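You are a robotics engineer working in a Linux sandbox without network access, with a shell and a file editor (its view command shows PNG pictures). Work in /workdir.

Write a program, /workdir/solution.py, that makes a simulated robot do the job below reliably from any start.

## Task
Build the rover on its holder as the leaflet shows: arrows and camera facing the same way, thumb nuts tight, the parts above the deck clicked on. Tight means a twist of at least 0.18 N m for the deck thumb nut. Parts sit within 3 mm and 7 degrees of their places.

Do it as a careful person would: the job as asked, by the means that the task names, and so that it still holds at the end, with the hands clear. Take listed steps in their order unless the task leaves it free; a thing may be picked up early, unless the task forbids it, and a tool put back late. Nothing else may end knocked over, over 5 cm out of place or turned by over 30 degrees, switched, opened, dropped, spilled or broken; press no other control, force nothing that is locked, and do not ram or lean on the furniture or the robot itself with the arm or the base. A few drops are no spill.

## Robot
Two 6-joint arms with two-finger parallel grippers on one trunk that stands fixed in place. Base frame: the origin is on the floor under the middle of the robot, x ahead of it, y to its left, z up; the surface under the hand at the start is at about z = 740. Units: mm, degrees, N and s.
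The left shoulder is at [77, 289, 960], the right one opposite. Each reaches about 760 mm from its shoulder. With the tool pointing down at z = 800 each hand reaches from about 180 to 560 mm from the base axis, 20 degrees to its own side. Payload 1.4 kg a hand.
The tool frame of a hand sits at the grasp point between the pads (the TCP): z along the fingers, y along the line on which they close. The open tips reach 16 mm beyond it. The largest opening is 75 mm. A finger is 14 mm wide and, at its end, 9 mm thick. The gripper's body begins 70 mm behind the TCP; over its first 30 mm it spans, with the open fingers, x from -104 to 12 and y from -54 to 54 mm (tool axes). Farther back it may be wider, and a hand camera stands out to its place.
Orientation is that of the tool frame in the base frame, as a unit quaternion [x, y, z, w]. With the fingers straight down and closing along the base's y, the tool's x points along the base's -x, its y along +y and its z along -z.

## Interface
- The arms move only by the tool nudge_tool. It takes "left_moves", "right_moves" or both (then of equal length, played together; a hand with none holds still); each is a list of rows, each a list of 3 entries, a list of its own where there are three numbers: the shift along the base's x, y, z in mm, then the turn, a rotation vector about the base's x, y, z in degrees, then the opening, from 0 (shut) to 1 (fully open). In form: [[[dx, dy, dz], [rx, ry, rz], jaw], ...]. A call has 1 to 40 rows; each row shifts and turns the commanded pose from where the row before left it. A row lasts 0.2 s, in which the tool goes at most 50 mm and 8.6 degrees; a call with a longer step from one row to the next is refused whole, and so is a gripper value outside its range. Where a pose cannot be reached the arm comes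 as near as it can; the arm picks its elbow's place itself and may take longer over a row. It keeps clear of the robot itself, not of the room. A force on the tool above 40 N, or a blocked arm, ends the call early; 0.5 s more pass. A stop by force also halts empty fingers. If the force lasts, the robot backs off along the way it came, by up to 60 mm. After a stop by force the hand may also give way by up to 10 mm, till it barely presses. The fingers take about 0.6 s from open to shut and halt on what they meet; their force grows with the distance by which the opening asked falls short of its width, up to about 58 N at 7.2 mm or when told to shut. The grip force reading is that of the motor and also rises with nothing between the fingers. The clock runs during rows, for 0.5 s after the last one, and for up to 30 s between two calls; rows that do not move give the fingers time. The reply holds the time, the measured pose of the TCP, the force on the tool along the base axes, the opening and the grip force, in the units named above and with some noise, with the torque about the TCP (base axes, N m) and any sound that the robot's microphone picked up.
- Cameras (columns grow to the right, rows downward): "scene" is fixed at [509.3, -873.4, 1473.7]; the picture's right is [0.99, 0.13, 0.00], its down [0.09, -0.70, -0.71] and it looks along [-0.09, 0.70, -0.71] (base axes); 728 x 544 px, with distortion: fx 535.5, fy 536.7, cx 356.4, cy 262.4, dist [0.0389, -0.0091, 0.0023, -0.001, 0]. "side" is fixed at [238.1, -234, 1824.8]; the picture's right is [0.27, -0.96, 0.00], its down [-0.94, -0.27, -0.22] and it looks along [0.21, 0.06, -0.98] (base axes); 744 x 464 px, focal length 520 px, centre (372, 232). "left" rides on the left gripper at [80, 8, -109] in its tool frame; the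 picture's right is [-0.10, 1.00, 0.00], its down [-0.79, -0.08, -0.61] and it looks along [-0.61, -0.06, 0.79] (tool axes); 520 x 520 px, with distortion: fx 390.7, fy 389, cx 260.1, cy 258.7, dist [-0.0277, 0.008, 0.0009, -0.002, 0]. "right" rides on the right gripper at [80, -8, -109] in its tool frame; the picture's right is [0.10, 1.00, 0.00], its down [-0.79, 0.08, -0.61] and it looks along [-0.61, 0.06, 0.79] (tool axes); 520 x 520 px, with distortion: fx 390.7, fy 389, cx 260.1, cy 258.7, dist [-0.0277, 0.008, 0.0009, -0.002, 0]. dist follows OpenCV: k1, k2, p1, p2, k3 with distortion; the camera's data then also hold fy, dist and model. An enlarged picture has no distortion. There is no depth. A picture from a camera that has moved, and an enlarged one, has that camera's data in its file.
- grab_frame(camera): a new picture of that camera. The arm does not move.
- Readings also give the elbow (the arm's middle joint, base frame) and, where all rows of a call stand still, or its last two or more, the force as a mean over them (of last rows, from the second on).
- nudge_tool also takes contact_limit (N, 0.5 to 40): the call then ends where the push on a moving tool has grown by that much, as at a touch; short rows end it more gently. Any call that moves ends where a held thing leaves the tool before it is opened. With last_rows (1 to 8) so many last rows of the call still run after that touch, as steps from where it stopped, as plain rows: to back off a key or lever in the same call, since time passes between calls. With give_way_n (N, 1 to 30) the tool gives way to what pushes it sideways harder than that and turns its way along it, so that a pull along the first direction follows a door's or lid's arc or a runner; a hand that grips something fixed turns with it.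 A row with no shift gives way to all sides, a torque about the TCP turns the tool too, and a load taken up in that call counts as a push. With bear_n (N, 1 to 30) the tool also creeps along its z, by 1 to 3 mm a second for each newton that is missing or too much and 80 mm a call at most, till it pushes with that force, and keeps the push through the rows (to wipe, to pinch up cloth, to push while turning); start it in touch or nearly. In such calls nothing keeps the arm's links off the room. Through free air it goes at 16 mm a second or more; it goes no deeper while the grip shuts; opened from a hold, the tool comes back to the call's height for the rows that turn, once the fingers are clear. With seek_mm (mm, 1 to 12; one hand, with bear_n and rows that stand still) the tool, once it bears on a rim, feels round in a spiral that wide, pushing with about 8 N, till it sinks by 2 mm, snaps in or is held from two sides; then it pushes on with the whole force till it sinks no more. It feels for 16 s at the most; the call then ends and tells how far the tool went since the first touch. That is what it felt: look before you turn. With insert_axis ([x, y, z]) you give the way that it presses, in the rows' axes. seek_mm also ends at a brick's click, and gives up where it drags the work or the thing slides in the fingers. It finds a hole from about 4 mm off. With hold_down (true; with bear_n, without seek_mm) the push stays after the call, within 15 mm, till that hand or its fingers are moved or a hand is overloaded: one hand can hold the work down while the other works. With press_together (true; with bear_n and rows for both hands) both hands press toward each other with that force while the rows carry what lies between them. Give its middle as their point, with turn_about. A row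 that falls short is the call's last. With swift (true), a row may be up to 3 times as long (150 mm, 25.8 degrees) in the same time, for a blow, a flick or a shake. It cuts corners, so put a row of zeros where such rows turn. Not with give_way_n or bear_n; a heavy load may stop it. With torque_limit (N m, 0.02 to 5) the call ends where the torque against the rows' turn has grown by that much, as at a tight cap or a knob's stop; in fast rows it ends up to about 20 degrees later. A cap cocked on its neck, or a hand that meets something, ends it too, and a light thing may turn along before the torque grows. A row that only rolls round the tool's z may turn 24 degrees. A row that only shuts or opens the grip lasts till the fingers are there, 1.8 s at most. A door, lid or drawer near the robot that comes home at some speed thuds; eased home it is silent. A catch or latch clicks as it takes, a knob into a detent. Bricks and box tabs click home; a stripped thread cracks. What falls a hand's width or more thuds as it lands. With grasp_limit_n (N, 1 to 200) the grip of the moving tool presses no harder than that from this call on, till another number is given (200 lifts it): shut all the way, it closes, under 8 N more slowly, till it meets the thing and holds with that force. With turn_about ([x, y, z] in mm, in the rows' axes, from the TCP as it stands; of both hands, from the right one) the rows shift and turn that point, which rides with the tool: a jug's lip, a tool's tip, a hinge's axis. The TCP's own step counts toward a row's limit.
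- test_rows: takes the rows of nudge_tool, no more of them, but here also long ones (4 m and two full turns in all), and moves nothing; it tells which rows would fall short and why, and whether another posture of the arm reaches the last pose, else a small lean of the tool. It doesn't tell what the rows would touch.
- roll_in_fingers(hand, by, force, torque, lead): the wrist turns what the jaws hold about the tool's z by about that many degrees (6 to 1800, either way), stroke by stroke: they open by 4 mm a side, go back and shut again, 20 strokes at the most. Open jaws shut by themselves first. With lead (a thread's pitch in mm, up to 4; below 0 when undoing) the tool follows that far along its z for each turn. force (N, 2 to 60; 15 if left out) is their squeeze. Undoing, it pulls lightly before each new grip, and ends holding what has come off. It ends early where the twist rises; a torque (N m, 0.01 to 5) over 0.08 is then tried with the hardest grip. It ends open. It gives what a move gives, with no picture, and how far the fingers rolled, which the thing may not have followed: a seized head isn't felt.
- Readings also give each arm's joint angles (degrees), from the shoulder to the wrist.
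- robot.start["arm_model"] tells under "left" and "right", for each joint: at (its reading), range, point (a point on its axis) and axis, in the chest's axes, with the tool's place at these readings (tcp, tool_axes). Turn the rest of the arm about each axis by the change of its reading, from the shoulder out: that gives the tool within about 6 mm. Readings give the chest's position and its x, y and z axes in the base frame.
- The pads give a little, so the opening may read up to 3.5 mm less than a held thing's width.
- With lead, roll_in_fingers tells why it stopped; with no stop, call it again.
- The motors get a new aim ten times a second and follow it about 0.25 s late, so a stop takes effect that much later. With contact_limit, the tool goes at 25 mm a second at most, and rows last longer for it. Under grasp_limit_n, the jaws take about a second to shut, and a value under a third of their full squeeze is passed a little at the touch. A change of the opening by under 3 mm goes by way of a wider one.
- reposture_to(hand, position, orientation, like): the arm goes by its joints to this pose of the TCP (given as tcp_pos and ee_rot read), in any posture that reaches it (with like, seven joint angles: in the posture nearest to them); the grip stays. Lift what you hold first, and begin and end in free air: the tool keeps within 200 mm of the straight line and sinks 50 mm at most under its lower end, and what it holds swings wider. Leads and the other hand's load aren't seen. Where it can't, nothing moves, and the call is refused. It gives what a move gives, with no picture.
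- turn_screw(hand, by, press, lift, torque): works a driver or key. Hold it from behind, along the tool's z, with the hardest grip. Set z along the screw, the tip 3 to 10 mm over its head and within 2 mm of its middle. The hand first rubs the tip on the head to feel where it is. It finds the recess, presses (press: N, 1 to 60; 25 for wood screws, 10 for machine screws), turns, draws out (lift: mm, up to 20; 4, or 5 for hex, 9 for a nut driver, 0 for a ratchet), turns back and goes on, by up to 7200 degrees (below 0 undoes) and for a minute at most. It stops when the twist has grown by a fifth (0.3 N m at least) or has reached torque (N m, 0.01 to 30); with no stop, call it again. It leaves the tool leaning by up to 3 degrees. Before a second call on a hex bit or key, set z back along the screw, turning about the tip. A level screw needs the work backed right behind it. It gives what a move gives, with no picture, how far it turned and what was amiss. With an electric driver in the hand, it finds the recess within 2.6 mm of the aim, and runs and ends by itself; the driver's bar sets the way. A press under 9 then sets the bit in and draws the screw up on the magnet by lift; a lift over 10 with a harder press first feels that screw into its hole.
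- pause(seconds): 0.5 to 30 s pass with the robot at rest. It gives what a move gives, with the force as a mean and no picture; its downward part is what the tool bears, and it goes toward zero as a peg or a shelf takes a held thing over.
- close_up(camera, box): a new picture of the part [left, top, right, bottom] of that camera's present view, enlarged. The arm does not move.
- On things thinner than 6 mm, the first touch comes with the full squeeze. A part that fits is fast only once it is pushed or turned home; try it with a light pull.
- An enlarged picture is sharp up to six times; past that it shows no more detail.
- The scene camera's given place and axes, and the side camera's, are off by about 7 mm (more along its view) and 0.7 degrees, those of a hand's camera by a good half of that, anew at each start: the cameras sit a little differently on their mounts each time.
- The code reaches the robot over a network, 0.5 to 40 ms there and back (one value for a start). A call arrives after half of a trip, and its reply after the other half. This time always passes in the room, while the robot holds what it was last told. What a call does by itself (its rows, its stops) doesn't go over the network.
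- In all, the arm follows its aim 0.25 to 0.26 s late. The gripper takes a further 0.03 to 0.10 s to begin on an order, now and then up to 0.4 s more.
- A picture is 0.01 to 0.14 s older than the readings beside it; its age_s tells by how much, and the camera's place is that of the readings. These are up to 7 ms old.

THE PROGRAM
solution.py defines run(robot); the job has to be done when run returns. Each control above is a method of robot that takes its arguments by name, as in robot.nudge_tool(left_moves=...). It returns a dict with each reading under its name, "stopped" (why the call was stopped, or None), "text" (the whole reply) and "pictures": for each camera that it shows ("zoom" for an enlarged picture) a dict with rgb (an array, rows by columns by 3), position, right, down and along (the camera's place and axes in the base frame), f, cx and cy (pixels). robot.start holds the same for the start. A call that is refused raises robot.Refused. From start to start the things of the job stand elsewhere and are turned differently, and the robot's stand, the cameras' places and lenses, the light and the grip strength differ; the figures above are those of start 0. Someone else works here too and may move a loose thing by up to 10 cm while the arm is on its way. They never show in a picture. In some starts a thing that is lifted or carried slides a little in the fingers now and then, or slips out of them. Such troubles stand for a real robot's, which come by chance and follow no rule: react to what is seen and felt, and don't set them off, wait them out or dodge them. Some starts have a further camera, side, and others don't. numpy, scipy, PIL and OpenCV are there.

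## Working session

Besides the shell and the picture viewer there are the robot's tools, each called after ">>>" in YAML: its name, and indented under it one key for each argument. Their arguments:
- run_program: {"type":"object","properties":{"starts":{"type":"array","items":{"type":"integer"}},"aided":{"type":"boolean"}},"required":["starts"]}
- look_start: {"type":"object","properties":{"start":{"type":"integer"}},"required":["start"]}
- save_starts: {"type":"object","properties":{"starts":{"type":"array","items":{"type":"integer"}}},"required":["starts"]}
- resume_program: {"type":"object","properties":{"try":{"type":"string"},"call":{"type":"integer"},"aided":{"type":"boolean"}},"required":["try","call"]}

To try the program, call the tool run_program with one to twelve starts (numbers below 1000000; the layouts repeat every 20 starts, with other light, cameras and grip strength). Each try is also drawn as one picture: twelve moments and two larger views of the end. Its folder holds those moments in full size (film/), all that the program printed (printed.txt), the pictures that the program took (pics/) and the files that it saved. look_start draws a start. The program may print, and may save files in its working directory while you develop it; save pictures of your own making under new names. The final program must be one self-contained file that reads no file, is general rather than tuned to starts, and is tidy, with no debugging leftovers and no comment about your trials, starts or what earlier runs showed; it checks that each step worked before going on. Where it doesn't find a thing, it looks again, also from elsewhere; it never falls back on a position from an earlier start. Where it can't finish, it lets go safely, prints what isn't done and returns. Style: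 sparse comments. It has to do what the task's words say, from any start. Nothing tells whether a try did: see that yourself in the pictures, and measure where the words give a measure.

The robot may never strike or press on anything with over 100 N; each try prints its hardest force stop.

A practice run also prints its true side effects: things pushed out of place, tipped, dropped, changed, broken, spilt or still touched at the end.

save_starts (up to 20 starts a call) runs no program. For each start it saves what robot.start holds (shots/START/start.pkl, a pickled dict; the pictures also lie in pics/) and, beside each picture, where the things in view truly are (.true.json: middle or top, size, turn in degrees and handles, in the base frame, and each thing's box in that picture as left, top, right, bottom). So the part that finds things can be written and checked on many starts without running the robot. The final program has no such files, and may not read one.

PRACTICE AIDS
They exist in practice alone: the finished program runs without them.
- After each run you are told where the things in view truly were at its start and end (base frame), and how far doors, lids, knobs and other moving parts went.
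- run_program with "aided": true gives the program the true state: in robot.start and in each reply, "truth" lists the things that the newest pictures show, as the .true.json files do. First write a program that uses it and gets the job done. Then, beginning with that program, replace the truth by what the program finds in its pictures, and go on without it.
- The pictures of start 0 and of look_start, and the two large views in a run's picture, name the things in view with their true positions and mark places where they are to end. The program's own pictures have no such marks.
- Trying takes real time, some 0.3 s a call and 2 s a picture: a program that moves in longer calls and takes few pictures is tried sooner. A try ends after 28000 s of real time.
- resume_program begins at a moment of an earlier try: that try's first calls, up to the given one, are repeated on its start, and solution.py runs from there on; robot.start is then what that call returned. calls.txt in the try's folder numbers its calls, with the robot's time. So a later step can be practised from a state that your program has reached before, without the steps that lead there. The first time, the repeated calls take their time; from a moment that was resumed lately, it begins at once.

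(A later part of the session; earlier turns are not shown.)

```bash
cd /workdir && cat src/35_table.py src/40_arm.py src/45_world.py
```

```text
# ---------------------------------------------------------------- what lies on the table

CELL = 3.0
GRID = np.stack(np.meshgrid(np.arange(120, 900, CELL), np.arange(-880, 620, CELL), indexing='ij'), -1)
SHOULDERS = np.array([[60, 300], [60, -300]])
IN_REACH = norm(GRID[:, :, None] - SHOULDERS).min(-1) < 800


def disc(radius):
    return cv2.getStructuringElement(cv2.MORPH_ELLIPSE, (2 * int(radius / CELL) + 1,) * 2)


def regions(mask, least):
    """The connected parts of a map that cover at least so many mm2, the largest first."""
    _, labels, stats, _ = cv2.connectedComponentsWithStats(mask.astype(np.uint8))
    return [labels == k for k in np.argsort(-stats[:, 4]) if k and stats[k, 4] * CELL ** 2 >= least]


def on_map(layer, xy):
    index = np.clip(np.round((np.asarray(xy)[..., :2] - GRID[0, 0]) / CELL), 0, np.array(layer.shape) - 1).astype(int)
    return layer[index[..., 0], index[..., 1]]


class Map:
    """The colours that the views show on a level plane, leaving out what the known (shape, pose) pairs cover."""

    def __init__(self, views, known=(), z=TABLE):
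        X = np.concatenate([GRID, np.full(GRID.shape[:2] + (1,), z)], -1)
        self.count = np.zeros(GRID.shape[:2], np.float32)
        total = np.zeros((len(COLOURS),) + GRID.shape[:2], np.float32)
        self.bare = np.zeros(GRID.shape[:2], bool)
        for view in views:
            uv = view.project(X)
            use = view.inside(uv, 2) & (norm(X - view.T[:3, 3]) < 2.2 * (view.T[2, 3] - z))
            u, v = uv[use].round().astype(int).T
            shown = ~(view.cover(view.blockers, 8) | view.cover(known, int(4 * view.f[0] / (view.T[2, 3] - z))))[v, u]
            use[use] = shown
            shares = view.shares()[:, v[shown], u[shown]]
            total[:, use] += shares
            self.count[use] += 1
            self.bare[use] |= shares[0] > 0.6
        self.share = dict(zip(COLOURS, total / np.maximum(self.count, 1)))
        wood = cv2.morphologyEx(self.bare.astype(np.uint8), cv2.MORPH_OPEN, disc(12))
        self.table = np.zeros_like(wood)
        if wood.any():
            cv2.fillConvexPoly(self.table, cv2.convexHull(cv2.findNonZero(wood)), 1)
        self.table = self.table > 0
        self.covered = (self.count > 0) & ~self.bare & (cv2.erode(self.table.astype(np.uint8), disc(6)) > 0)

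    def plates(self, colour):
        """The likeliest middles of a plate of this colour, the best first."""
        share = np.where(self.count > 0, 2 * self.share[colour] * self.table - 1, 0).astype(np.float32)
        inner, outer = (cv2.filter2D(share, -1, disc(r).astype(np.float32)) for r in (95, 135))
        score = (inner - 0.8 * (outer - inner).clip(0)) / disc(95).sum() * IN_REACH
        places = []
        while score.max() > 0.05 and len(places) < 3:
            places.append(GRID[np.unravel_index(np.argmax(score), score.shape)])
            score[norm(GRID - places[-1]) < 120] = 0
        return places

    def fixtures(self):
        """The large things that aren't parts, such as the leaflet."""
        whole = cv2.morphologyEx(self.covered.astype(np.uint8), cv2.MORPH_CLOSE, disc(6))
        core = cv2.morphologyEx(whole, cv2.MORPH_OPEN, disc(42))
        return (cv2.morphologyEx(whole, cv2.MORPH_OPEN, disc(9)) & cv2.dilate(core, disc(30))) > 0

    def spots(self, skip):
        """The middles of the small unexplained patches, each with its area and the colours seen there."""
        odd = (self.count > 0) & (self.share['wood'] + self.share['blue'] < 0.55) & self.table & IN_REACH
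        odd = odd.astype(np.uint8) & (cv2.dilate(skip.astype(np.uint8), disc(9)) == 0)
        odd = cv2.morphologyEx(cv2.morphologyEx(odd, cv2.MORPH_CLOSE, disc(3)), cv2.MORPH_OPEN, disc(3))
        return [(GRID[patch].mean(0), patch.sum() * CELL ** 2, {c: self.share[c][patch].mean() for c in COLOURS})
                for patch in regions(odd, 110)]


def best_views(views, point, radius, taken=()):
    """The views that show the surroundings of a point, the clearest first."""
    X = point + np.vstack([ring(radius, 0, n=8), ring(radius / 2, radius / 2, n=4)])
    marks = [np.mean(v.inside(v.project(X), 3) & ~v.hidden(X, taken, 3)) for v in views]
    worth = [m ** 4 / norm(v.T[:3, 3] - point) for m, v in zip(marks, views)]
    return [views[k] for k in np.argsort(worth)[::-1] if marks[k] > 0.4]


def lying(kind, T):
    """What is known of a thing's pose from its lying on the table."""
    loose = kind is DRIVE or T[2, 2] < 0.99
    return information(T, (8, 8, 6 if loose else 2.5), (10, 10, 12) if loose else (1, 1, 12), about=kind.shape.centre)


def postures(kind, place, fallen):
    """Lists of poses in which a thing may lie at a place, the likeliest list first."""
    def turned(down, lift=0.0):
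        period = kind.period if abs(down[2]) == 1 else 360
        yaws = np.arange(0, period or 1, 6 if kind.shape.radius > 80 else 15)
        return [shifted(kind.resting(unit(down), *place[:2], yaw), lift * UP) for yaw in yaws]

    yield turned(kind.downs[0], CHASSIS_TOP - PLATE - TABLE if kind is CHASSIS else 0)
    if kind is DRIVE:
        yield [T for x in (-0.5, 0, 0.5) for y in (-0.65, -0.3, 0.05) for T in turned([x, y, -1.01], 3)]
    if fallen:
        yield from map(turned, kind.downs[1:])


def search(view, kind, place, span, taken=(), fallen=False):
    """The best Fit of a thing of this kind that lies within span mm of a place on the table."""
    best = None
    for poses in postures(kind, place, fallen):
        fits = [settle(view, kind, T, taken) for T in slide(view, kind.shape, poses, span, taken)[:2 + len(poses) // 70]]
        best = max(fits + [best] * bool(best), key=lambda fit: fit.score)
        if kind is DRIVE and (best.score < 0.2 or best.score > 0.72) and not fallen:
            break
    turns = range(kind.alike, 360, kind.alike) if kind.alike else ()
    return max([best] + [settle(view, kind, best.T @ flat(0, 0, 0, yaw), taken) for yaw in turns], key=lambda fit: fit.score)


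def settle(view, kind, T, taken=()):
    first = np.clip(0.12 * kind.shape.radius * view.scale(T[:3, 3]), 5, 16)
    return refine(view, kind.shape, T, lying(kind, T), blockers=taken, reaches=np.geomspace(first, 2.5, 6))


def gain(fit):
    return fit.area * (2 * fit.match - 1) * fit.found


def convincing(fit):
    return fit.found > 0.55 and fit.match > 0.66 and fit.seen > 0.45


# ---------------------------------------------------------------- the arms

LOWER = np.array([-148, -88, 16, -88, 2, -118.0])
UPPER = np.array([173, 118, 175, 88, 178, 118.0])
STIFFNESS = np.array([80, 80, 80, 10, 10, 10]) * DEG
FRICTION = np.array([0.35, 1.3, 0.9, 0.55, 0.7, 0.6])
LAG = np.array([0.06, 0.06, 0.06, 0.2, 0.2, 0.2])
ROW = 0.2
SPAN = 75.0
FOCAL = 390.0
TIP = np.array([44.0, 0.0, 166.25])


def chain(side, q):
    """A point on each joint's axis, the axes, and the tool's pose, for joint angles q."""
    q = np.moveaxis(np.asarray(q, float), -1, 0)
    turn = spin(2, side * q[0])
    base = np.broadcast_to([60.0, -300.0 * side, 960.0], turn.shape[:-1])
    shoulder = base + 20 * turn[..., 0]
    elbow = shoulder + 264 * (turn @ spin(1, q[1]))[..., 2]
    wrist = elbow + turn @ spin(1, q[1] + q[2]) @ np.array([-60.0, 0.0, 245.0])
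    pitch = turn @ spin(1, q[1] + q[2] + q[3])
    hand = wrist + 74 * pitch[..., 2]
    R = pitch @ spin(0, side * (q[4] - 90)) @ spin(2, side * q[5])
    axes = [side * turn[..., 2]] + [turn[..., 1]] * 3 + [side * pitch[..., 0], side * R[..., 2]]
    return np.stack([base, shoulder, elbow, wrist, hand, hand], -2), np.stack(axes, -2), pose(hand + R @ TIP, R)


def solve(side, T):
    """Joint angles for the tool's pose; the elbow is left straight where it is out of reach."""
    R = T[..., :3, :3]
    x, y, z = np.moveaxis(T[..., :3, 3] - R @ TIP - [60.0, -300.0 * side, 960.0], -1, 0)
    turn = np.arctan2(y, x) / DEG
    M = spin(2, -turn) @ R
    pitch = wrap(np.arctan2(M[..., 0, 2], M[..., 2, 2]) / DEG - 140) + 140
    M = spin(1, -pitch) @ M
    swing = np.arctan2(-M[..., 1, 2], M[..., 2, 2]) / DEG
    roll = np.arctan2(-M[..., 0, 1], M[..., 0, 0]) / DEG
    r, z = np.hypot(x, y) - 20 - 74 * np.sin(pitch * DEG), z - 74 * np.cos(pitch * DEG)
    upper, fore = 264.0, np.hypot(60, 245)
    bend = np.arccos(np.clip((r * r + z * z - upper ** 2 - fore ** 2) / (2 * upper * fore), -1, 1))
    lift = (np.arctan2(r, z) - np.arctan2(fore * np.sin(bend), upper + fore * np.cos(bend))) / DEG
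    elbow = (bend + np.arctan2(60, 245)) / DEG
    return np.stack([side * turn, lift, elbow, pitch - lift - elbow, 90 + side * swing, side * roll], -1)


def leeway(q):
    """Degrees left to the nearest joint's end."""
    return np.minimum(q - LOWER - [0, 0, 4, 0, 0, 0], UPPER - q).min(-1)


def joint_torques(side, q, force, point):
    """Torques in N m that make up a force at a point of the hand."""
    points, axes, _ = chain(side, q)
    return np.sum(axes * np.cross(np.asarray(point)[..., None, :] - points, force), -1) / 1000


def own_weight(side, q):
    points, axes, T = chain(side, q)
    middles = [(points[..., 1, :] + points[..., 2, :]) / 2, (points[..., 2, :] + points[..., 3, :]) / 2,
               points[..., 3, :], points[..., 4, :], points[..., 4, :] + 70 * T[..., :3, 2]]
    return sum(np.sum(axes * np.cross(middle[..., None, :] - points, -UP), -1) * (np.arange(6) <= k + 1) * mass / 102
               for k, (middle, mass) in enumerate(zip(middles, (1.4, 1.0, 0.45, 0.35, 0.9))))


def camera_pose(picture):
    U, _, V = np.linalg.svd(np.c_[picture['right'], picture['down'], picture['along']])
    return pose(picture['position'], U @ V)


class Errors:
    """How an arm differs from its readings: its stand, its joints' zeros, their flex and slack, its fingers' place."""
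    SPREAD = np.r_[20, 20, 10, 1, 1, 3, 0.01, [1.5] * 2, [3] * 3, 0.001, [0.1] * 2, [0.7] * 2, 0.1, [0.06] * 6, [2] * 3, [0.3] * 3]
    USUAL = np.r_[[0] * 12, 0, 0.1, 0.1, 0.7, 0.3, 0, [-0.1] * 6, [0] * 6]

    def __init__(self, values=USUAL):
        self.values = values
        self.zero, self.flex, self.slack = values[6:24].reshape(3, 6)
        self.stand, self.tip = twist_pose(values[:6]), twist_pose(values[24:])


class Arm:
    """One arm, driven by its joints, with each aim set ahead by what friction and damping hold back."""

    def __init__(self, robot, name):
        self.robot, self.name, self.side = robot, name, 1 if name == 'right' else -1
        self.home = pose([60, -300 * self.side, 960])
        self.errors, self.sag, self.jaw = Errors(), np.zeros(6), SPAN
        self.read(robot.start)
        self.aim = self.q.copy()
        self.mount = inv(chain(self.side, self.q)[2]) @ camera_pose(robot.start['pictures'][name])
        self.camera, self.wood = self.mount, None

    def read(self, reply):
        p = reply[self.name + '_tcp_pos']
        turned = solve(self.side, pose(p, Rotation.from_quat(reply[self.name + '_ee_rot']).as_matrix()))
        q = (turned + np.delete(reply[self.name + '_joint angles'], 2)) / 2
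        self.q = solve(self.side, pose(p, chain(self.side, q)[2][:3, :3]))
        self.gap, self.stopped, self.text = reply[self.name + '_finger_gap'], reply.get('stopped'), reply.get('text', '')

    def strain(self):
        return np.clip((self.aim - self.q - self.sag) / FRICTION, -1, 1)

    def offsets(self, q, strain, errors):
        return errors.zero + errors.flex * own_weight(self.side, q) + errors.slack * strain

    def tool_at(self, q, strain=0.0, errors=None):
        errors = errors or self.errors
        T = chain(self.side, q + self.offsets(q, strain, errors))[2]
        return self.home @ errors.stand @ inv(self.home) @ T @ errors.tip

    def rough_joints(self, T):
        return solve(self.side, self.home @ inv(self.errors.stand) @ inv(self.home) @ T @ inv(self.errors.tip)) - self.errors.zero

    def joints_for(self, T, strain=0.0):
        q = self.rough_joints(T)
        true = q + self.errors.zero
        return true - self.offsets(true - self.offsets(q, strain, self.errors), strain, self.errors)

    @property
    def tool(self):
        return self.tool_at(self.q, self.strain())

    def send(self, aims, **options):
        """Play joint aims, one for each row, split where a row would be too long."""
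        path = [self.aim]
        for aim in np.clip(aims, LOWER + 0.2, UPPER - 0.2):
            step = pose_twist(inv(chain(self.side, path[-1])[2]) @ chain(self.side, aim)[2])
            path += list(np.linspace(path[-1], aim, 2 + int(max(norm(step[:3]) / 47, norm(step[3:]) / 8.2)))[1:])
        T = chain(self.side, path)[2]
        shifts = np.diff(T[:, :3, 3], axis=0)
        turns = Rotation.from_matrix(T[1:, :3, :3] @ T[:-1, :3, :3].transpose(0, 2, 1)).as_rotvec() / DEG
        rows = [[s, t, self.jaw / SPAN] for s, t in zip(shifts.tolist(), turns.tolist())]
        for first in range(0, len(rows), 40):
            self.read(self.robot.nudge_tool(**{self.name + '_moves': rows[first:first + 40]}, **options))
            self.aim = path[min(first + 40, len(rows))]
            if self.stopped:
                self.aim = self.q.copy()
                return False
        return True

    def follow(self, path, extra=0.0, hold=2, still=0.1):
        """Run through joint angles, one for each row; extra is added to the aims, to push."""
        path = np.vstack([self.q, path])
        steps = np.diff(path, axis=0)
        ways = np.sign(steps) * (np.abs(path - self.q).max(0) > still)
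        for k in range(1, len(ways)):
            ways[k] = np.where(np.abs(steps[k]) < 0.01, ways[k - 1], ways[k])
        aims = path[1:] + self.sag + FRICTION * ways + extra
        aims[:-1] += (steps[1:] + steps[:-1]) / 2 * LAG / ROW
        done = self.send(np.vstack([aims] + [aims[-1]] * hold))
        if done and hold and not np.any(extra):
            slid = ways[-1] * (self.q - path[max(0, len(path) - 5)]) > 0.5
            self.sag += slid * 0.25 * np.clip(path[-1] - self.q, -0.6, 0.6)
        return done

    def paced(self, route, speed):
        """One set of joint angles for each row along a route, easing in and out; speed is in mm a second."""
        route = np.vstack([np.linspace(a, b, 9)[:-1] for a, b in zip([self.q, *route], route)] + [route[-1]])
        T = chain(self.side, route)[2]
        steps = pose_twist(inv(T[:-1]) @ T[1:])
        seconds = np.r_[0, np.cumsum(np.maximum(norm(steps[:, :3]) / speed, norm(steps[:, 3:]) / min(38, speed / 3)))]
        rate = np.ones(int(seconds[-1] / ROW) + 2)
        rate[0], rate[-1] = 0.6, 0.4
        at = np.cumsum(rate) / rate.sum() * seconds[-1]
        return np.stack([np.interp(at, seconds, joint) for joint in route.T], 1)

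    def go(self, route, speed=180.0, hold=2):
        return self.follow(self.paced(np.atleast_2d(route), speed), hold=hold)

    def glide(self, targets, speed=70.0, hold=3):
        """Move the tool along straight lines through the poses."""
        tools = [self.tool]
        for T in targets:
            start, twist = tools[-1], pose_twist(inv(tools[-1]) @ T)
            tools += list(start @ twist_pose(np.linspace(0, 1, 2 + int(norm(twist[:3]) / 12))[1:, None] * twist))
        q = self.joints_for(np.array(tools), self.strain())
        steps = np.diff(q, axis=0)
        strain = np.where(np.abs(steps) > 0.1, np.sign(steps), self.strain())
        return self.go(np.clip(self.joints_for(np.array(tools[1:]), strain), LOWER, UPPER), speed, hold)

    def push(self, force, point, q=None, rows=4, hold=3):
        """Build up a force at a point of the hand, with the joints drawn toward q."""
        q = self.q if q is None else q
        torque = joint_torques(self.side, self.q, force, point)
        ways = np.sign(self.joints_for(shifted(self.tool, 3 * unit(force))) - self.joints_for(self.tool))
        aim = q + self.sag + FRICTION * ways + torque / STIFFNESS
        return self.send(np.vstack([np.linspace(self.aim, aim, rows + 1)[1:], [aim] * hold]))

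    def relax(self):
        return self.send(np.linspace(self.aim, self.q + self.sag, 3)[1:])

    def set_jaw(self, width, rows=1):
        self.jaw = float(np.clip(width, 0, SPAN))
        return self.send([self.aim] * rows)

    def snap(self, point=None, radius=None):
        """A picture, enlarged round a point if one is given, and the readings that go with it."""
        box = [0, 0, 520, 520]
        if point is not None:
            x, y, z = apply(inv(self.tool @ self.camera), point)
            half = np.clip(FOCAL * radius / max(z, 1), 44, 260)
            middle = np.clip(np.array([x, y]) * FOCAL / max(z, 1) + 260, half, 520 - half)
            box = np.r_[middle - half, middle + half].round().astype(int).tolist()
        picture = self.robot.close_up(camera=self.name, box=box)['pictures']['zoom']
        self.q = solve(self.side, camera_pose(picture) @ inv(self.mount))
        return picture

    def vantages(self, point, distance, slants=(10, 25, 40), rolls=(-40, 0, 40), rise=10):
        """Joint angles from which the camera sees a point just beyond the fingertips."""
        way, slant, roll = (g.ravel() for g in np.meshgrid(np.arange(0, 360, 20.0), slants, rolls))
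        sight = spin(2, way) @ spin(1, -slant) @ np.array([[0, 1, 0], [1, 0, 0], [0, 0, -1.0]]) @ spin(2, roll)
        q = self.joints_for(pose(point - distance * sight[..., 2], sight @ spin(0, -rise)) @ inv(self.camera))
        return q[leeway(q) > 3]

    def calibrate(self, sightings):
        """Fit the errors to sightings: (q, strain, a thing's pose from the camera, its true pose)."""
        q, strain, seen, true = (np.array(column) for column in zip(*sightings))

        def misfit(values):
            off = pose_twist(inv(true) @ self.tool_at(q, strain, Errors(values)) @ self.camera @ seen)
            return np.r_[(off / [0.5, 0.5, 0.6, 0.25, 0.25, 0.15]).ravel(), (values - Errors.USUAL) / Errors.SPREAD]

        result = least_squares(misfit, self.errors.values, x_scale=Errors.SPREAD, loss='soft_l1', f_scale=2.0, max_nfev=12)
        self.errors = Errors(result.x)
        return result.fun[:6 * len(q)].reshape(-1, 6)


# ---------------------------------------------------------------- the world

CHEST = np.array([[x, y, z] for x, z in ((163, 800), (163, 820), (163, 838), (130, 838), (90, 838), (50, 838))
                  for y in range(-440, 441, 16)], float)


class Thing:
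    def __init__(self, kind, T, trust=1.0):
        self.kind, self.shape, self.T, self.trust = kind, kind.shape, T, trust
        self.loose = kind in PINCHES
        self.failures = []

    @property
    def middle(self):
        return apply(self.T, self.shape.centre)


class World:
    """The things found so far, the points on the furniture, and a map of the table."""

    def __init__(self):
        self.things, self.furniture, self.doubts = [], CHEST, []
        self.fixtures = np.zeros(GRID.shape[:2], bool)
        self.open_table = np.zeros(GRID.shape[:2])

    def add(self, kind, fit):
        self.things.append(Thing(kind, fit.T, fit.score))
        return self.things[-1]

    def near(self, point, reach, without=()):
        return [t for t in self.things if t not in without and norm(t.middle - point) < reach + t.shape.radius]

    def bodies(self, point=np.zeros(3), reach=np.inf, without=()):
        return [(t.shape, t.T) for t in self.near(point, reach, without)]

    def points(self, point, reach, spacing, without=()):
        X = np.vstack([self.furniture] + [apply(T, shape.cloud(spacing)) for shape, T in self.bodies(point, reach, without)])
        return X[norm(X - point) < reach]

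    def chart(self, views):
        """Take the table's extent and the large things on it from the views; those rise toward their far side."""
        table = Map(views, self.bodies())
        self.fixtures = table.fixtures()
        points = [CHEST]
        for patch in regions(self.fixtures, 2000):
            xy = GRID[::4, ::4][patch[::4, ::4]]
            tops = np.minimum(70 + 1.73 * (norm(xy) - norm(xy).min()), 260)
            rim = ~(cv2.erode(patch.astype(np.uint8), disc(14)) > 0)[::4, ::4][patch[::4, ::4]]
            points += [np.c_[xy, TABLE + tops], np.c_[xy, TABLE + tops / 2][rim], np.c_[xy, TABLE + 8 + 0 * tops][rim]]
        self.furniture = np.vstack(points)
        self.open_table = CELL * distance_transform_edt(table.table & ~self.fixtures)

    def find_plate(self, views, kind):
        height = CHASSIS_TOP if kind is CHASSIS else TABLE + PLATE
        for place in Map(views, self.bodies(), height).plates(kind.colour):
            for view in best_views(views, np.r_[place, height], 90)[:2]:
                fit = search(view, kind, place, 25, self.bodies())
                if fit.found > 0.4 and fit.match > 0.75:
                    return self.add(kind, fit)
        return None

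    def find_rest(self, views):
        table = Map(views, (), TABLE + 12)
        strips = cv2.morphologyEx(np.uint8(table.share['beech'] > 0.3), cv2.MORPH_CLOSE, disc(9))
        for strip in regions(strips * (self.open_table > 20), 2000)[:1]:
            place = GRID[strip].mean(0)
            fits = [search(view, REST, place, 35, self.bodies()) for view in best_views(views, np.r_[place, TABLE], 70)[:3]]
            if fits:
                self.add(REST, max(fits, key=lambda fit: fit.found * fit.seen))

    def notice(self, views, fallen=False):
        """Add the parts that the views show in unexplained places; what stays unexplained becomes a doubt."""
        doubts = []
        for _ in range(2):
            earlier, doubts = doubts, []
            for spot in Map(views, self.bodies(), TABLE + 12).spots(self.fixtures):
                place, area, colours = spot
                if any(norm(place - other[0]) < 3 for other in earlier) or not self.identify(views, *spot, fallen):
                    doubts.append(spot)
        self.doubts += doubts

    def identify(self, views, place, area, colours, fallen):
        point = np.r_[place, TABLE + 12]
        near = self.bodies(point, 110)
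        if any(shape.gap(apply(inv(T), [point]))[0] < 3 for shape, T in near):
            return False
        kinds = [kind for kind in KIT if colours[kind.colour] + colours['red'] * (kind is BUTTON) > 0.12
                 and area > 0.15 * kind.shape.radius ** 2]
        for view in best_views(views, point, 30, near)[:1] if kinds else ():
            fits = {kind: search(view, kind, place, 12 + np.sqrt(area) / 2, near, fallen) for kind in kinds}
            kind = max(fits, key=lambda k: gain(fits[k]))
            if convincing(fits[kind]):
                return self.add(kind, fits[kind])
        return False
```

```bash
cd /workdir && cat src/50_plan.py src/55_steps.py src/60_survey.py
```

```text
# ---------------------------------------------------------------- planning

STEEPEST = 64.0
HOVER = 38.0


@functools.lru_cache(maxsize=None)
def field(shape):
    return Field(shape, *((1.0, 16) if shape is FINGER else (3.0, 45) if shape.radius > 80 else (1.5, 24)))


def in_frames(T, X):
    return (X.astype(np.float32) - T[:, None, :3, 3].astype(np.float32)) @ T[:, :3, :3].astype(np.float32)


def hand_room(T, gaps, fine, coarse):
    """How far the hand at the poses T is from the table and from points; its body counts as nearer than it is."""
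    lowest = [(T[:, 2, None, :3] * shape.points).sum(-1) + T[:, 2, 3:] - TABLE for shape in (FINGER, BODY)]
    fingers = np.minimum(lowest[0], lowest[0] - 2 * T[:, 2, 1:2] * FINGER.points[:, 1]).min(1) - np.abs(T[:, 2, 1]) * gaps / 2
    X = in_frames(T, fine)
    X[..., 1] = np.abs(X[..., 1]) - np.reshape(gaps, (-1, 1)) / 2
    fingers = np.minimum(fingers, field(FINGER)(X).min(1, initial=15))
    body = np.minimum(lowest[1].min(1), field(BODY)(in_frames(T, coarse)).min(1, initial=42))
    return np.minimum(fingers, body / 2 - 2)


def link_room(arm, q, points):
    """The same for the wrist and the forearm."""
    joints = chain(arm.side, q)[0][:, 2:5]
    X = np.concatenate([np.linspace(joints[:, 0], joints[:, 1], 6, axis=1), joints[:, 2:]], 1)
    distance = np.minimum(cKDTree(points).query(X, distance_upper_bound=120)[0], X[..., 2] - TABLE)
    return (distance.min(1) - 50) / 2


class Grasps:
    """The tool poses in a kind's frame: one row for each of its twins, one column for each sort of grasp."""

    def __init__(self, kind):
        poses, widths, costs = [], [], []
        for point, axis, width, cost in PINCHES[kind]:
            start = np.c_[np.roll(axis, -1), axis, np.roll(axis, 1)]
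            for flip in (0, 180) if kind.period in (180, 360) else (0,):
                for R in start @ spin(1, np.arange(0, 360, 7.5)) @ spin(2, flip):
                    for depth, extra in ((9, 0), (12.5, 0.35)):
                        poses.append(pose(point - depth * R[:, 2], R))
                        widths.append(width)
                        costs.append(cost + extra)
        poses, widths, own = np.array(poses), np.array(widths), kind.shape.cloud(4)
        X = in_frames(poses, own)
        X[..., 1] = np.abs(X[..., 1]) - widths[:, None] / 2 - 3
        keep = (field(FINGER)(X).min(1) > 1.4) & (field(BODY)(in_frames(poses, own)).min(1) > 8)
        self.poses, self.widths, self.costs = kind.twins[:, None] @ poses[keep], widths[keep], np.array(costs)[keep]


@functools.lru_cache(maxsize=None)
def grasps_of(kind):
    return Grasps(kind)


def effort(arm, tools, rise=HOVER, steepest=STEEPEST, ease=45.0):
    """The cost of tool poses by their slant and their nearness to the joints' ends; infinite out of reach."""
    slant = np.arccos(np.clip(-tools[..., 2, 2], -1, 1)) / DEG
    cost = np.full(slant.shape, np.inf)
    able = slant < steepest
    spare = np.minimum(*(leeway(arm.rough_joints(shifted(tools[able], lift * UP))) for lift in (0, rise)))
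    cost[able] = np.where(spare > 1.5, (slant[able] / ease) ** 2 + 0.6 * ramp(-spare, -12, 0) ** 2, np.inf)
    return cost


class Site:
    """A thing at a pose where it is to be taken or left, and the room that the hand has there."""

    def __init__(self, world, thing, T, way_out=(HOVER * UP,), favoured=None, **limits):
        self.T, self.way_out, self.favoured, self.limits = T, np.array(way_out), favoured, limits
        self.grasps = grasps_of(thing.kind)
        self.tools, middle = T @ self.grasps.poses, apply(T, thing.shape.centre)
        self.fine, self.coarse = world.points(middle, 125, 5, [thing]), world.points(middle, 420, 12, [thing])
        self.with_own = np.vstack([self.fine, apply(T, thing.shape.cloud(5))])
        self.efforts, self.rated, self.shunned = {}, {}, list(thing.failures)

    def effort(self, arm):
        if arm not in self.efforts:
            cost = effort(arm, self.tools, self.way_out[-1, 2], **self.limits)
            for tool in self.shunned:
                off = inv(tool) @ self.tools
                cost += 0.7 * (norm(off[..., :3, 3]) < 12) * (np.trace(off, axis1=-2, axis2=-1) > 3.85)
            if self.favoured is not None:
                cost += 0.4 * ramp(4 - np.trace(inv(self.favoured) @ self.tools, axis1=-2, axis2=-1), 0, 0.2)
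            self.efforts[arm] = cost
        return self.efforts[arm]

    def rate(self, arm, sort):
        """The cheapest use of one sort of grasp here: cost, twin, opening, and the way by which the empty hand comes."""
        if (arm, sort) not in self.rated:
            base, best = self.effort(arm)[:, sort], (np.inf, 0, 0, None)
            for twin in np.argsort(base):
                if base[twin] >= best[0] - 0.05:
                    break
                room, opening, way = self.room(arm, self.tools[twin, sort], self.grasps.widths[sort])
                cost = base[twin] + 1.2 * ramp(-room, -6, 0) ** 2
                if room > 1.2 and cost < best[0]:
                    best = (cost, twin, opening, way)
            self.rated[arm, sort] = best
        return self.rated[arm, sort]

    def room(self, arm, tool, width):
        shut = hand_room(tool[None], width, self.fine, self.coarse)[0]
        best = (-np.inf, 0, None)
        if shut < 1.2:
            return best
        path = np.vstack([np.linspace(a, b, 4)[1:] for a, b in zip([np.zeros(3), *self.way_out], self.way_out)])
        shut = min(shut, hand_room(pose(tool[:3, 3] + path, tool[:3, :3]), width, self.fine, self.coarse).min(),
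                   link_room(arm, arm.rough_joints(tool[None]), np.vstack([CHEST[:1], self.coarse]))[0])
        for spare, way in itertools.product((17, 9), (HOVER * UP, -HOVER * tool[:3, 2])):
            opening = min(width + spare, SPAN)
            tools = pose(tool[:3, 3] + np.linspace(0, 1, 5)[:, None] * way, tool[:3, :3])
            room = min(shut, hand_room(tools, opening, self.with_own, self.coarse).min())
            if room > best[0] + 0.5 and leeway(arm.rough_joints(tools[-1])) > 0.5:
                best = (room, opening, way)
            if best[0] >= min(shut, 5.5):
                break
        return best


class Move:
    """One way to take a thing from one site and leave it at another with the same grasp."""

    def __init__(self, arm, sort, start, end):
        self.arm, self.sort, self.start, self.end = arm, sort, start, end
        cost, twin, self.opening, self.way_in = start.rate(arm, sort)
        end_cost, end_twin, self.release, self.way_back = end.rate(arm, sort) if cost < np.inf else (0, 0, 0, None)
        self.cost = cost + end_cost + start.grasps.costs[sort]
        self.grasp, self.width = start.grasps.poses[twin, sort], start.grasps.widths[sort]
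        self.goal = end.tools[end_twin, sort] @ inv(self.grasp)


def best_move(arms, start, end, limit=np.inf):
    """The cheapest Move between two sites that costs less than the limit, if there is one."""
    base = np.array([start.effort(arm).min(0) + end.effort(arm).min(0) + start.grasps.costs for arm in arms])
    best = None
    for k, sort in zip(*np.unravel_index(np.argsort(base, None), base.shape)):
        if base[k, sort] >= limit - 0.05:
            break
        move = Move(arms[k], sort, start, end)
        if move.cost < limit:
            best, limit = move, move.cost
    return best


def way_out(world, thing):
    """Shifts that take a thing off the table: straight up, else out from under what is over it first."""
    X = apply(inv(thing.T), world.points(thing.middle, thing.shape.radius + 100, 4, [thing]))
    back = thing.T[:3, :3].T

    def room(path):
        return field(thing.shape)(X - (path @ back.T)[:, None]).min(initial=20)

    least, rise = min(room(np.zeros((1, 3))), 3) - 0.1, np.linspace(4, HOVER, 9)[:, None] * UP
    if room(rise) >= least:
        return [HOVER * UP]
    for length in (10, 20, 32, 46, 62):
        ends = spin(2, np.arange(0, 360, 15))[:, :, 0] * length + 1.5 * UP
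        rooms = [room(end + rise) * (room(np.linspace(0.3, 1, 5)[:, None] * end) >= least - 1.5) for end in ends]
        if max(rooms) > 5:
            return [ends[np.argmax(rooms)], ends[np.argmax(rooms)] + HOVER * UP]
    return [HOVER * UP]


def free_places(world, thing, rover):
    """Places on the open table where a thing can be put down, clear of the others and of the rover."""
    xy = GRID[::8, ::8].reshape(-1, 2)
    radius = norm((thing.shape.points - thing.shape.centre)[:, :2] if thing.T[2, 2] > 0.9 else
                  thing.shape.points - thing.shape.centre).max()
    others = np.vstack([apply(T, shape.cloud(12))[:, :2] for shape, T in world.bodies(without=[thing])] +
                       [[spot[0]] for spot in world.doubts])
    room = np.minimum(np.minimum(cKDTree(others).query(xy)[0], norm(xy - rover[:2, 3]) - 128), on_map(world.open_table, xy))
    keep = (room > radius + 12) & (norm(xy[:, None] - SHOULDERS).min(1) < 560)
    return xy[keep], 0.5 * ramp(radius - room[keep], -45, -12)


def staged_move(world, arms, thing, start, seat, rover):
    """A Move to a place on the table from which the thing can go to its seat, or else one that brings it nearer to that."""
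    kind, grasps = thing.kind, start.grasps
    places, crowding = free_places(world, thing, rover)
    errand = crowding + (norm(places - thing.middle[:2]) + norm(places - rover[:2, 3])) / 1500
    middling = crowding + np.abs(norm(places[:, None] - SHOULDERS) - 380).sum(1) / 500
    finals = {arm: usable(seat, arm, seat.effort(arm).min(0) + grasps.costs, 6) for arm in arms}
    upright = max((kind.twins[:, 2, :3] @ thing.T[2, :3]))
    for down in sorted(kind.downs, key=lambda d: d[2]):
        for onward in (True, False) if down[2] == kind.downs[0, 2] else (False,):
            if not onward and -down[2] < upright + 0.3 and (down[2] != kind.downs[0, 2] or handy(thing)):
                continue
            order = np.argsort(errand if onward else middling)[:90 if onward else 25]
            yaws = np.arange(0, (kind.period or 1) if down[2] == -1 else 360, 20)
            poses = np.array([kind.resting(down, 0, 0, yaw) for yaw in yaws])
            poses = flat(0, 0, 0) @ pose(np.c_[places[order], 0 * order])[:, None] @ poses
            level = (np.arccos(np.clip(grasps.poses[..., :3, 2] @ down, -1, 1)).min(0) / DEG / 45) ** 2
            firsts = {arm: usable(start, arm, start.effort(arm).min(0) + grasps.costs + np.where(level < 2, level, np.inf), 10)
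                      for arm in arms}
            cost = (errand if onward else middling)[order, None] + cheapest(firsts, poses, grasps)
            if onward:
                cost = cost + cheapest(finals, poses, grasps)
            best, limit = None, np.inf
            for i, j in list(zip(*np.unravel_index(np.argsort(cost, None), cost.shape)))[:14]:
                if cost[i, j] >= limit - 0.15:
                    break
                site = Site(world, thing, poses[i, j])
                move = best_move(arms, start, site)
                after = move and onward and best_move(arms, site, seat)
                if move and (after or not onward):
                    total = (errand if onward else middling)[order[i]] + move.cost + (after.cost if onward else 0)
                    if total < limit:
                        best, limit = move, total
            if best:
                best.cost = limit + (0 if onward else 3)
                return best
    return None


def handy(thing):
    return thing.T[2, 2] > 0.8 and norm(thing.middle[:2] - SHOULDERS).max() < 520


def usable(site, arm, base, count):
    """Some cheap sorts of grasp that work at a site, with their costs there."""
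    found = {}
    for sort in np.argsort(base):
        if base[sort] == np.inf or len(found) == count:
            break
        if site.rate(arm, sort)[0] < np.inf:
            found[sort] = site.rate(arm, sort)[0] + site.grasps.costs[sort]
    return found


def cheapest(choices, poses, grasps):
    """For each pose of a thing, the least cost of reaching it with any of the arms' chosen sorts of grasp."""
    cost = np.full(poses.shape[:-2], np.inf)
    for arm, sorts in choices.items():
        for sort, own in sorts.items():
            cost = np.minimum(cost, own + effort(arm, poses[..., None, :, :] @ grasps.poses[:, sort]).min(-1))
    return cost


def route(world, arm, q, held=None, hold=None):
    """Joint angles that lead to q, as low as leaves room for the hand and what it holds."""
    points = world.points(np.array([400, 0, 800]), 1000, 12, [held])
    between = arm.tool_at(np.linspace(arm.q, q, 3 + int(np.abs(q - arm.q).max() / 6)))
    ends = between[[0, -1], :3, 3]
    best = (-np.inf, None)
    for height in np.arange(ends[:, 2].min(), 1130, 20):
        tools = between.copy()
        tools[:, 2, 3] = np.maximum(tools[:, 2, 3], height)
        way = np.vstack([np.clip(arm.joints_for(tools), LOWER + [2, 2, 6, 2, 2, 2], UPPER - 2), q])
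        path = np.vstack([arm.q, way])
        steps = 1 + (norm(np.diff(arm.tool_at(path)[:, :3, 3], axis=0)) // 16).astype(int)
        path = np.vstack([np.linspace(a, b, n + 1)[:-1] for a, b, n in zip(path, path[1:], steps)] + [q])
        tools = arm.tool_at(path)
        near = points[cKDTree(tools[:, :3, 3]).query(points, distance_upper_bound=420)[0] < 420]
        near = np.vstack([CHEST[:1], near])
        room = np.minimum(hand_room(tools, max(arm.gap, arm.jaw), near, near), link_room(arm, path, near))
        if held:
            T = tools @ hold
            lowest = apply(T, held.shape.points)[..., 2].min(1) - TABLE
            room = np.minimum(room, np.minimum(field(held.shape)(in_frames(T, near)).min(1), lowest) * 0.7)
        away = norm(tools[:, None, :3, 3] - ends) + np.abs(path[:, None] - path[[0, -1]]).max(-1)
        wanted = np.minimum(13, (room[[0, -1]] - 2.5 + 0.1 * away).min(1))
        margin = (room - wanted).min()
        if margin > best[0] + 0.5:
            best = (margin, way)
        if margin >= 0:
            return way
    return best[1]


# ---------------------------------------------------------------- the leaflet's steps

class Step:
    """Where the parts of a kind sit on their base, how deep they go in, and how they are pushed home."""

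    def __init__(self, kind, base, seats, depth, push=4.0, clicks=False, **limits):
        self.kind, self.base, self.seats, self.depth = kind, base, seats, depth
        self.push, self.clicks, self.limits = push, clicks, {'steepest': 50, 'ease': 32, **limits}

    def site(self, world, thing, T):
        return Site(world, thing, T, [(self.depth + 12) * UP], **self.limits)


STEPS = [
    Step(BATTERY, CHASSIS, [flat(0, -3.9, 0)], 8),
    Step(DRIVE, CHASSIS, [flat(0, 0, 0, 120 * k) @ flat(0, 72.2, 0) for k in range(3)], 7.6),
    Step(SPACER, CHASSIS, [pose(at) for at in STUDS], STUD_TOP),
    Step(DECK, CHASSIS, [flat(0, 0, DECK_TOP)], STUD_TOP - DECK_TOP + PLATE),
    Step(NUT, DECK, [pose(at) for at in STUDS], STUD_TOP - DECK_TOP, ease=10),
    Step(BUTTON, DECK, [flat(50, -22, 0)], 10, 20, True),
    Step(BOARD, DECK, [flat(0, 52, 4)], 7, 20, True),
    Step(MAST, DECK, [flat(0, -2, 0)], 23, 20, True),
    Step(CAMERA, MAST, [flat(0, 0, 86.2)], 9, 20, True),
]


def choose(world, arms, step, things, seats, rover):
    """The next Move toward filling one of the seats, with its thing, and the seat's number if it ends there."""
    starts = {thing: Site(world, thing, thing.T, way_out(world, thing)) for thing in things}
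    ends = {(thing, k): step.site(world, thing, T) for thing in things for k, T in seats.items()}
    best, limit = None, np.inf
    for (thing, k), end in ends.items():
        move = best_move(arms, starts[thing], end, limit)
        if move:
            best, limit = (move, thing, k), move.cost
    for thing in sorted(things, key=lambda t: min(starts[t].effort(arm).min() for arm in arms)):
        if limit < 2.2:
            break
        k = min(seats, key=lambda k: min(ends[thing, k].effort(arm).min() for arm in arms))
        move = staged_move(world, arms, thing, starts[thing], ends[thing, k], rover)
        if move and move.cost + 0.6 < limit:
            return move, thing, None
    return best


# ---------------------------------------------------------------- looking over the table

PARK = np.array([-30, 5, 100, 75, 90, -30.0])


class Unfinished(Exception):
    pass


def stance(arm, turn, reach, height, slant):
    place = pose([60, -300 * arm.side, 0]) @ flat(0, 0, 0, arm.side * turn)
    return solve(arm.side, place @ pose((reach, 0, height), spin(1, 180 - slant)))


def spread(choices, count, first):
    """Some joint angles that differ widely, in an order that makes short moves."""
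    weights = np.array([1, 1, 1, 1.5, 1.5, 0.7])
    chosen = [choices[np.argmin(norm((choices - first) * weights))]]
    while len(chosen) < count:
        chosen.append(choices[np.argmax(np.min([norm((choices - q) * weights) for q in chosen], 0))])
    ordered = [chosen.pop(0)]
    while chosen:
        ordered.append(chosen.pop(int(np.argmin([norm((q - ordered[-1]) * weights) for q in chosen]))))
    return ordered


class Shot:
    """A picture kept with the arm's readings, so that it can be placed again once the arm is better known."""

    def __init__(self, arm, point=None, radius=None):
        self.arm, self.picture = arm, arm.snap(point, radius)
        self.q, self.strain, self.gap = arm.q.copy(), arm.strain(), round(arm.gap)

    def view(self):
        tool = self.arm.tool_at(self.q, self.strain)
        return View(self.picture, tool @ self.arm.camera, self.arm.wood, [(hand_shape(self.gap), tool)])


class Surveyor:
    """Finds the things, and how the arms differ from their readings."""

    def __init__(self, robot):
        self.arms, self.world = [Arm(robot, 'left'), Arm(robot, 'right')], World()
        self.active = self.chassis = self.held = self.hold = None

    def use(self, arm):
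        if self.active not in (None, arm):
            self.travel(self.active, PARK)
        self.active = arm

    def travel(self, arm, q):
        self.use(arm)
        q = np.clip(q, LOWER + [1, 1, 5, 1, 1, 1], UPPER - 1)
        return arm.go(route(self.world, arm, q, self.held, self.hold), 150 if self.held else 200, hold=3)

    def sweep(self, arm, shift=0.0):
        """Pictures along a near arc and then a far one, which stays over the table that the near one showed."""
        shots, first = [], -38 if arm.side > 0 else -12
        for turn in np.linspace(first, 45, 3) + shift:
            self.travel(arm, stance(arm, turn, 270, 1015, 0))
            shots.append(Shot(arm))
        if arm.wood is None:
            arm.wood = wood_hue([shot.picture for shot in shots])
            self.find_fingers(shots[0])
        table = ConvexHull(np.vstack([GRID[Map([shot.view() for shot in shots]).table], CHEST[:, :2], [[300, 300], [300, -300]]]))
        for turn in np.linspace(50, first, 4 if arm.side > 0 else 3) + shift:
            for reach in (380, 320, 260):
                q = stance(arm, turn, reach, 1060, 20)
                if (apply(arm.tool_at(q), BODY.points)[:, :2] @ table.equations[:, :2].T + table.equations[:, 2]).max() < 15:
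                    break
            self.travel(arm, q)
            shots.append(Shot(arm))
        return shots

    @staticmethod
    def find_fingers(shot):
        arm, hand = shot.arm, hand_shape(shot.gap)
        view, nominal = View(shot.picture, np.eye(4), arm.wood), inv(arm.mount)
        T = slide(view, Shape(hand.solids[:4]), [nominal], 10, level=False)[0]
        fit = refine(view, hand, T, information(T, 4, 0.25, about=arm.mount[:3, 3]), nominal)
        if fit.found > 0.6:
            arm.camera = inv(fit.T)

    def roomy(self, arm, choices, least=14):
        """Those of the joint angles at which hand and arm are well clear of everything."""
        points = self.world.points(np.array([400, 0, 800]), 1000, 12)
        tools = arm.tool_at(choices)
        room = np.minimum(hand_room(tools, SPAN, points, points), link_room(arm, choices, points))
        return choices[room > least]

    def calibrate(self, arm):
        """Look at the chassis from several sides; its first sighting fixes the frame for both arms."""
        centre = self.chassis.T[:3, 3]
        choices = np.vstack([arm.vantages(centre, distance, rise=5) for distance in (260, 320)])
        choices = self.roomy(arm, choices[arm.tool_at(choices)[:, 2, 3] > TABLE + 160])
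        sightings, shots = [], []
        for count in (6, 5):
            for q in spread(choices, count, arm.q) if len(choices) and len(sightings) < 5 else ():
                self.travel(arm, q)
                shot = Shot(arm, centre, 150 if sightings else 170)
                shots.append(shot)
                view, T = shot.view(), self.chassis.T
                poses = [T @ flat(0, 0, 0, yaw) for yaw in (-6, -3, 0, 3, 6)]
                T = slide(view, CHASSIS.shape, poses, 45, level=False)[0]
                fit = refine(view, CHASSIS.shape, T, information(T, 10, 3), reaches=(14, 10, 8, 6, 4, 3, 2.5))
                if fit.found > 0.38 and fit.seen > 0.4:
                    sightings.append((shot.q, shot.strain, inv(view.T) @ fit.T, self.chassis.T))
                    arm.calibrate(sightings)
        if len(sightings) < 3:
            raise Unfinished(f'the {arm.name} camera could not make out the chassis')
        return shots

    def survey(self):
        for arm in self.arms:
            arm.go(PARK)
        shots = []
        for shift in (0, -14, 10):
            shots += [shot for arm in self.arms for shot in self.sweep(arm, shift)]
            self.chassis = self.world.find_plate([shot.view() for shot in shots], CHASSIS)
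            if self.chassis:
                break
        else:
            raise Unfinished('the chassis was not found')
        self.chassis.T = flat(*self.chassis.T[:2, 3], CHASSIS_TOP, yaw_of(self.chassis.T))
        self.world.find_plate([shot.view() for shot in shots], DECK)
        self.world.chart([shot.view() for shot in shots])
        for arm in self.arms[::-1]:
            shots += self.calibrate(arm)
        self.take_stock([shot.view() for shot in shots])

    def take_stock(self, views):
        world = self.world
        world.things, world.doubts = [t for t in world.things if not t.loose and t.kind is not REST], []
        if not any(t.kind is DECK for t in world.things):
            world.find_plate(views, DECK)
        world.chart(views)
        world.find_rest(views)
        world.notice(views)
```

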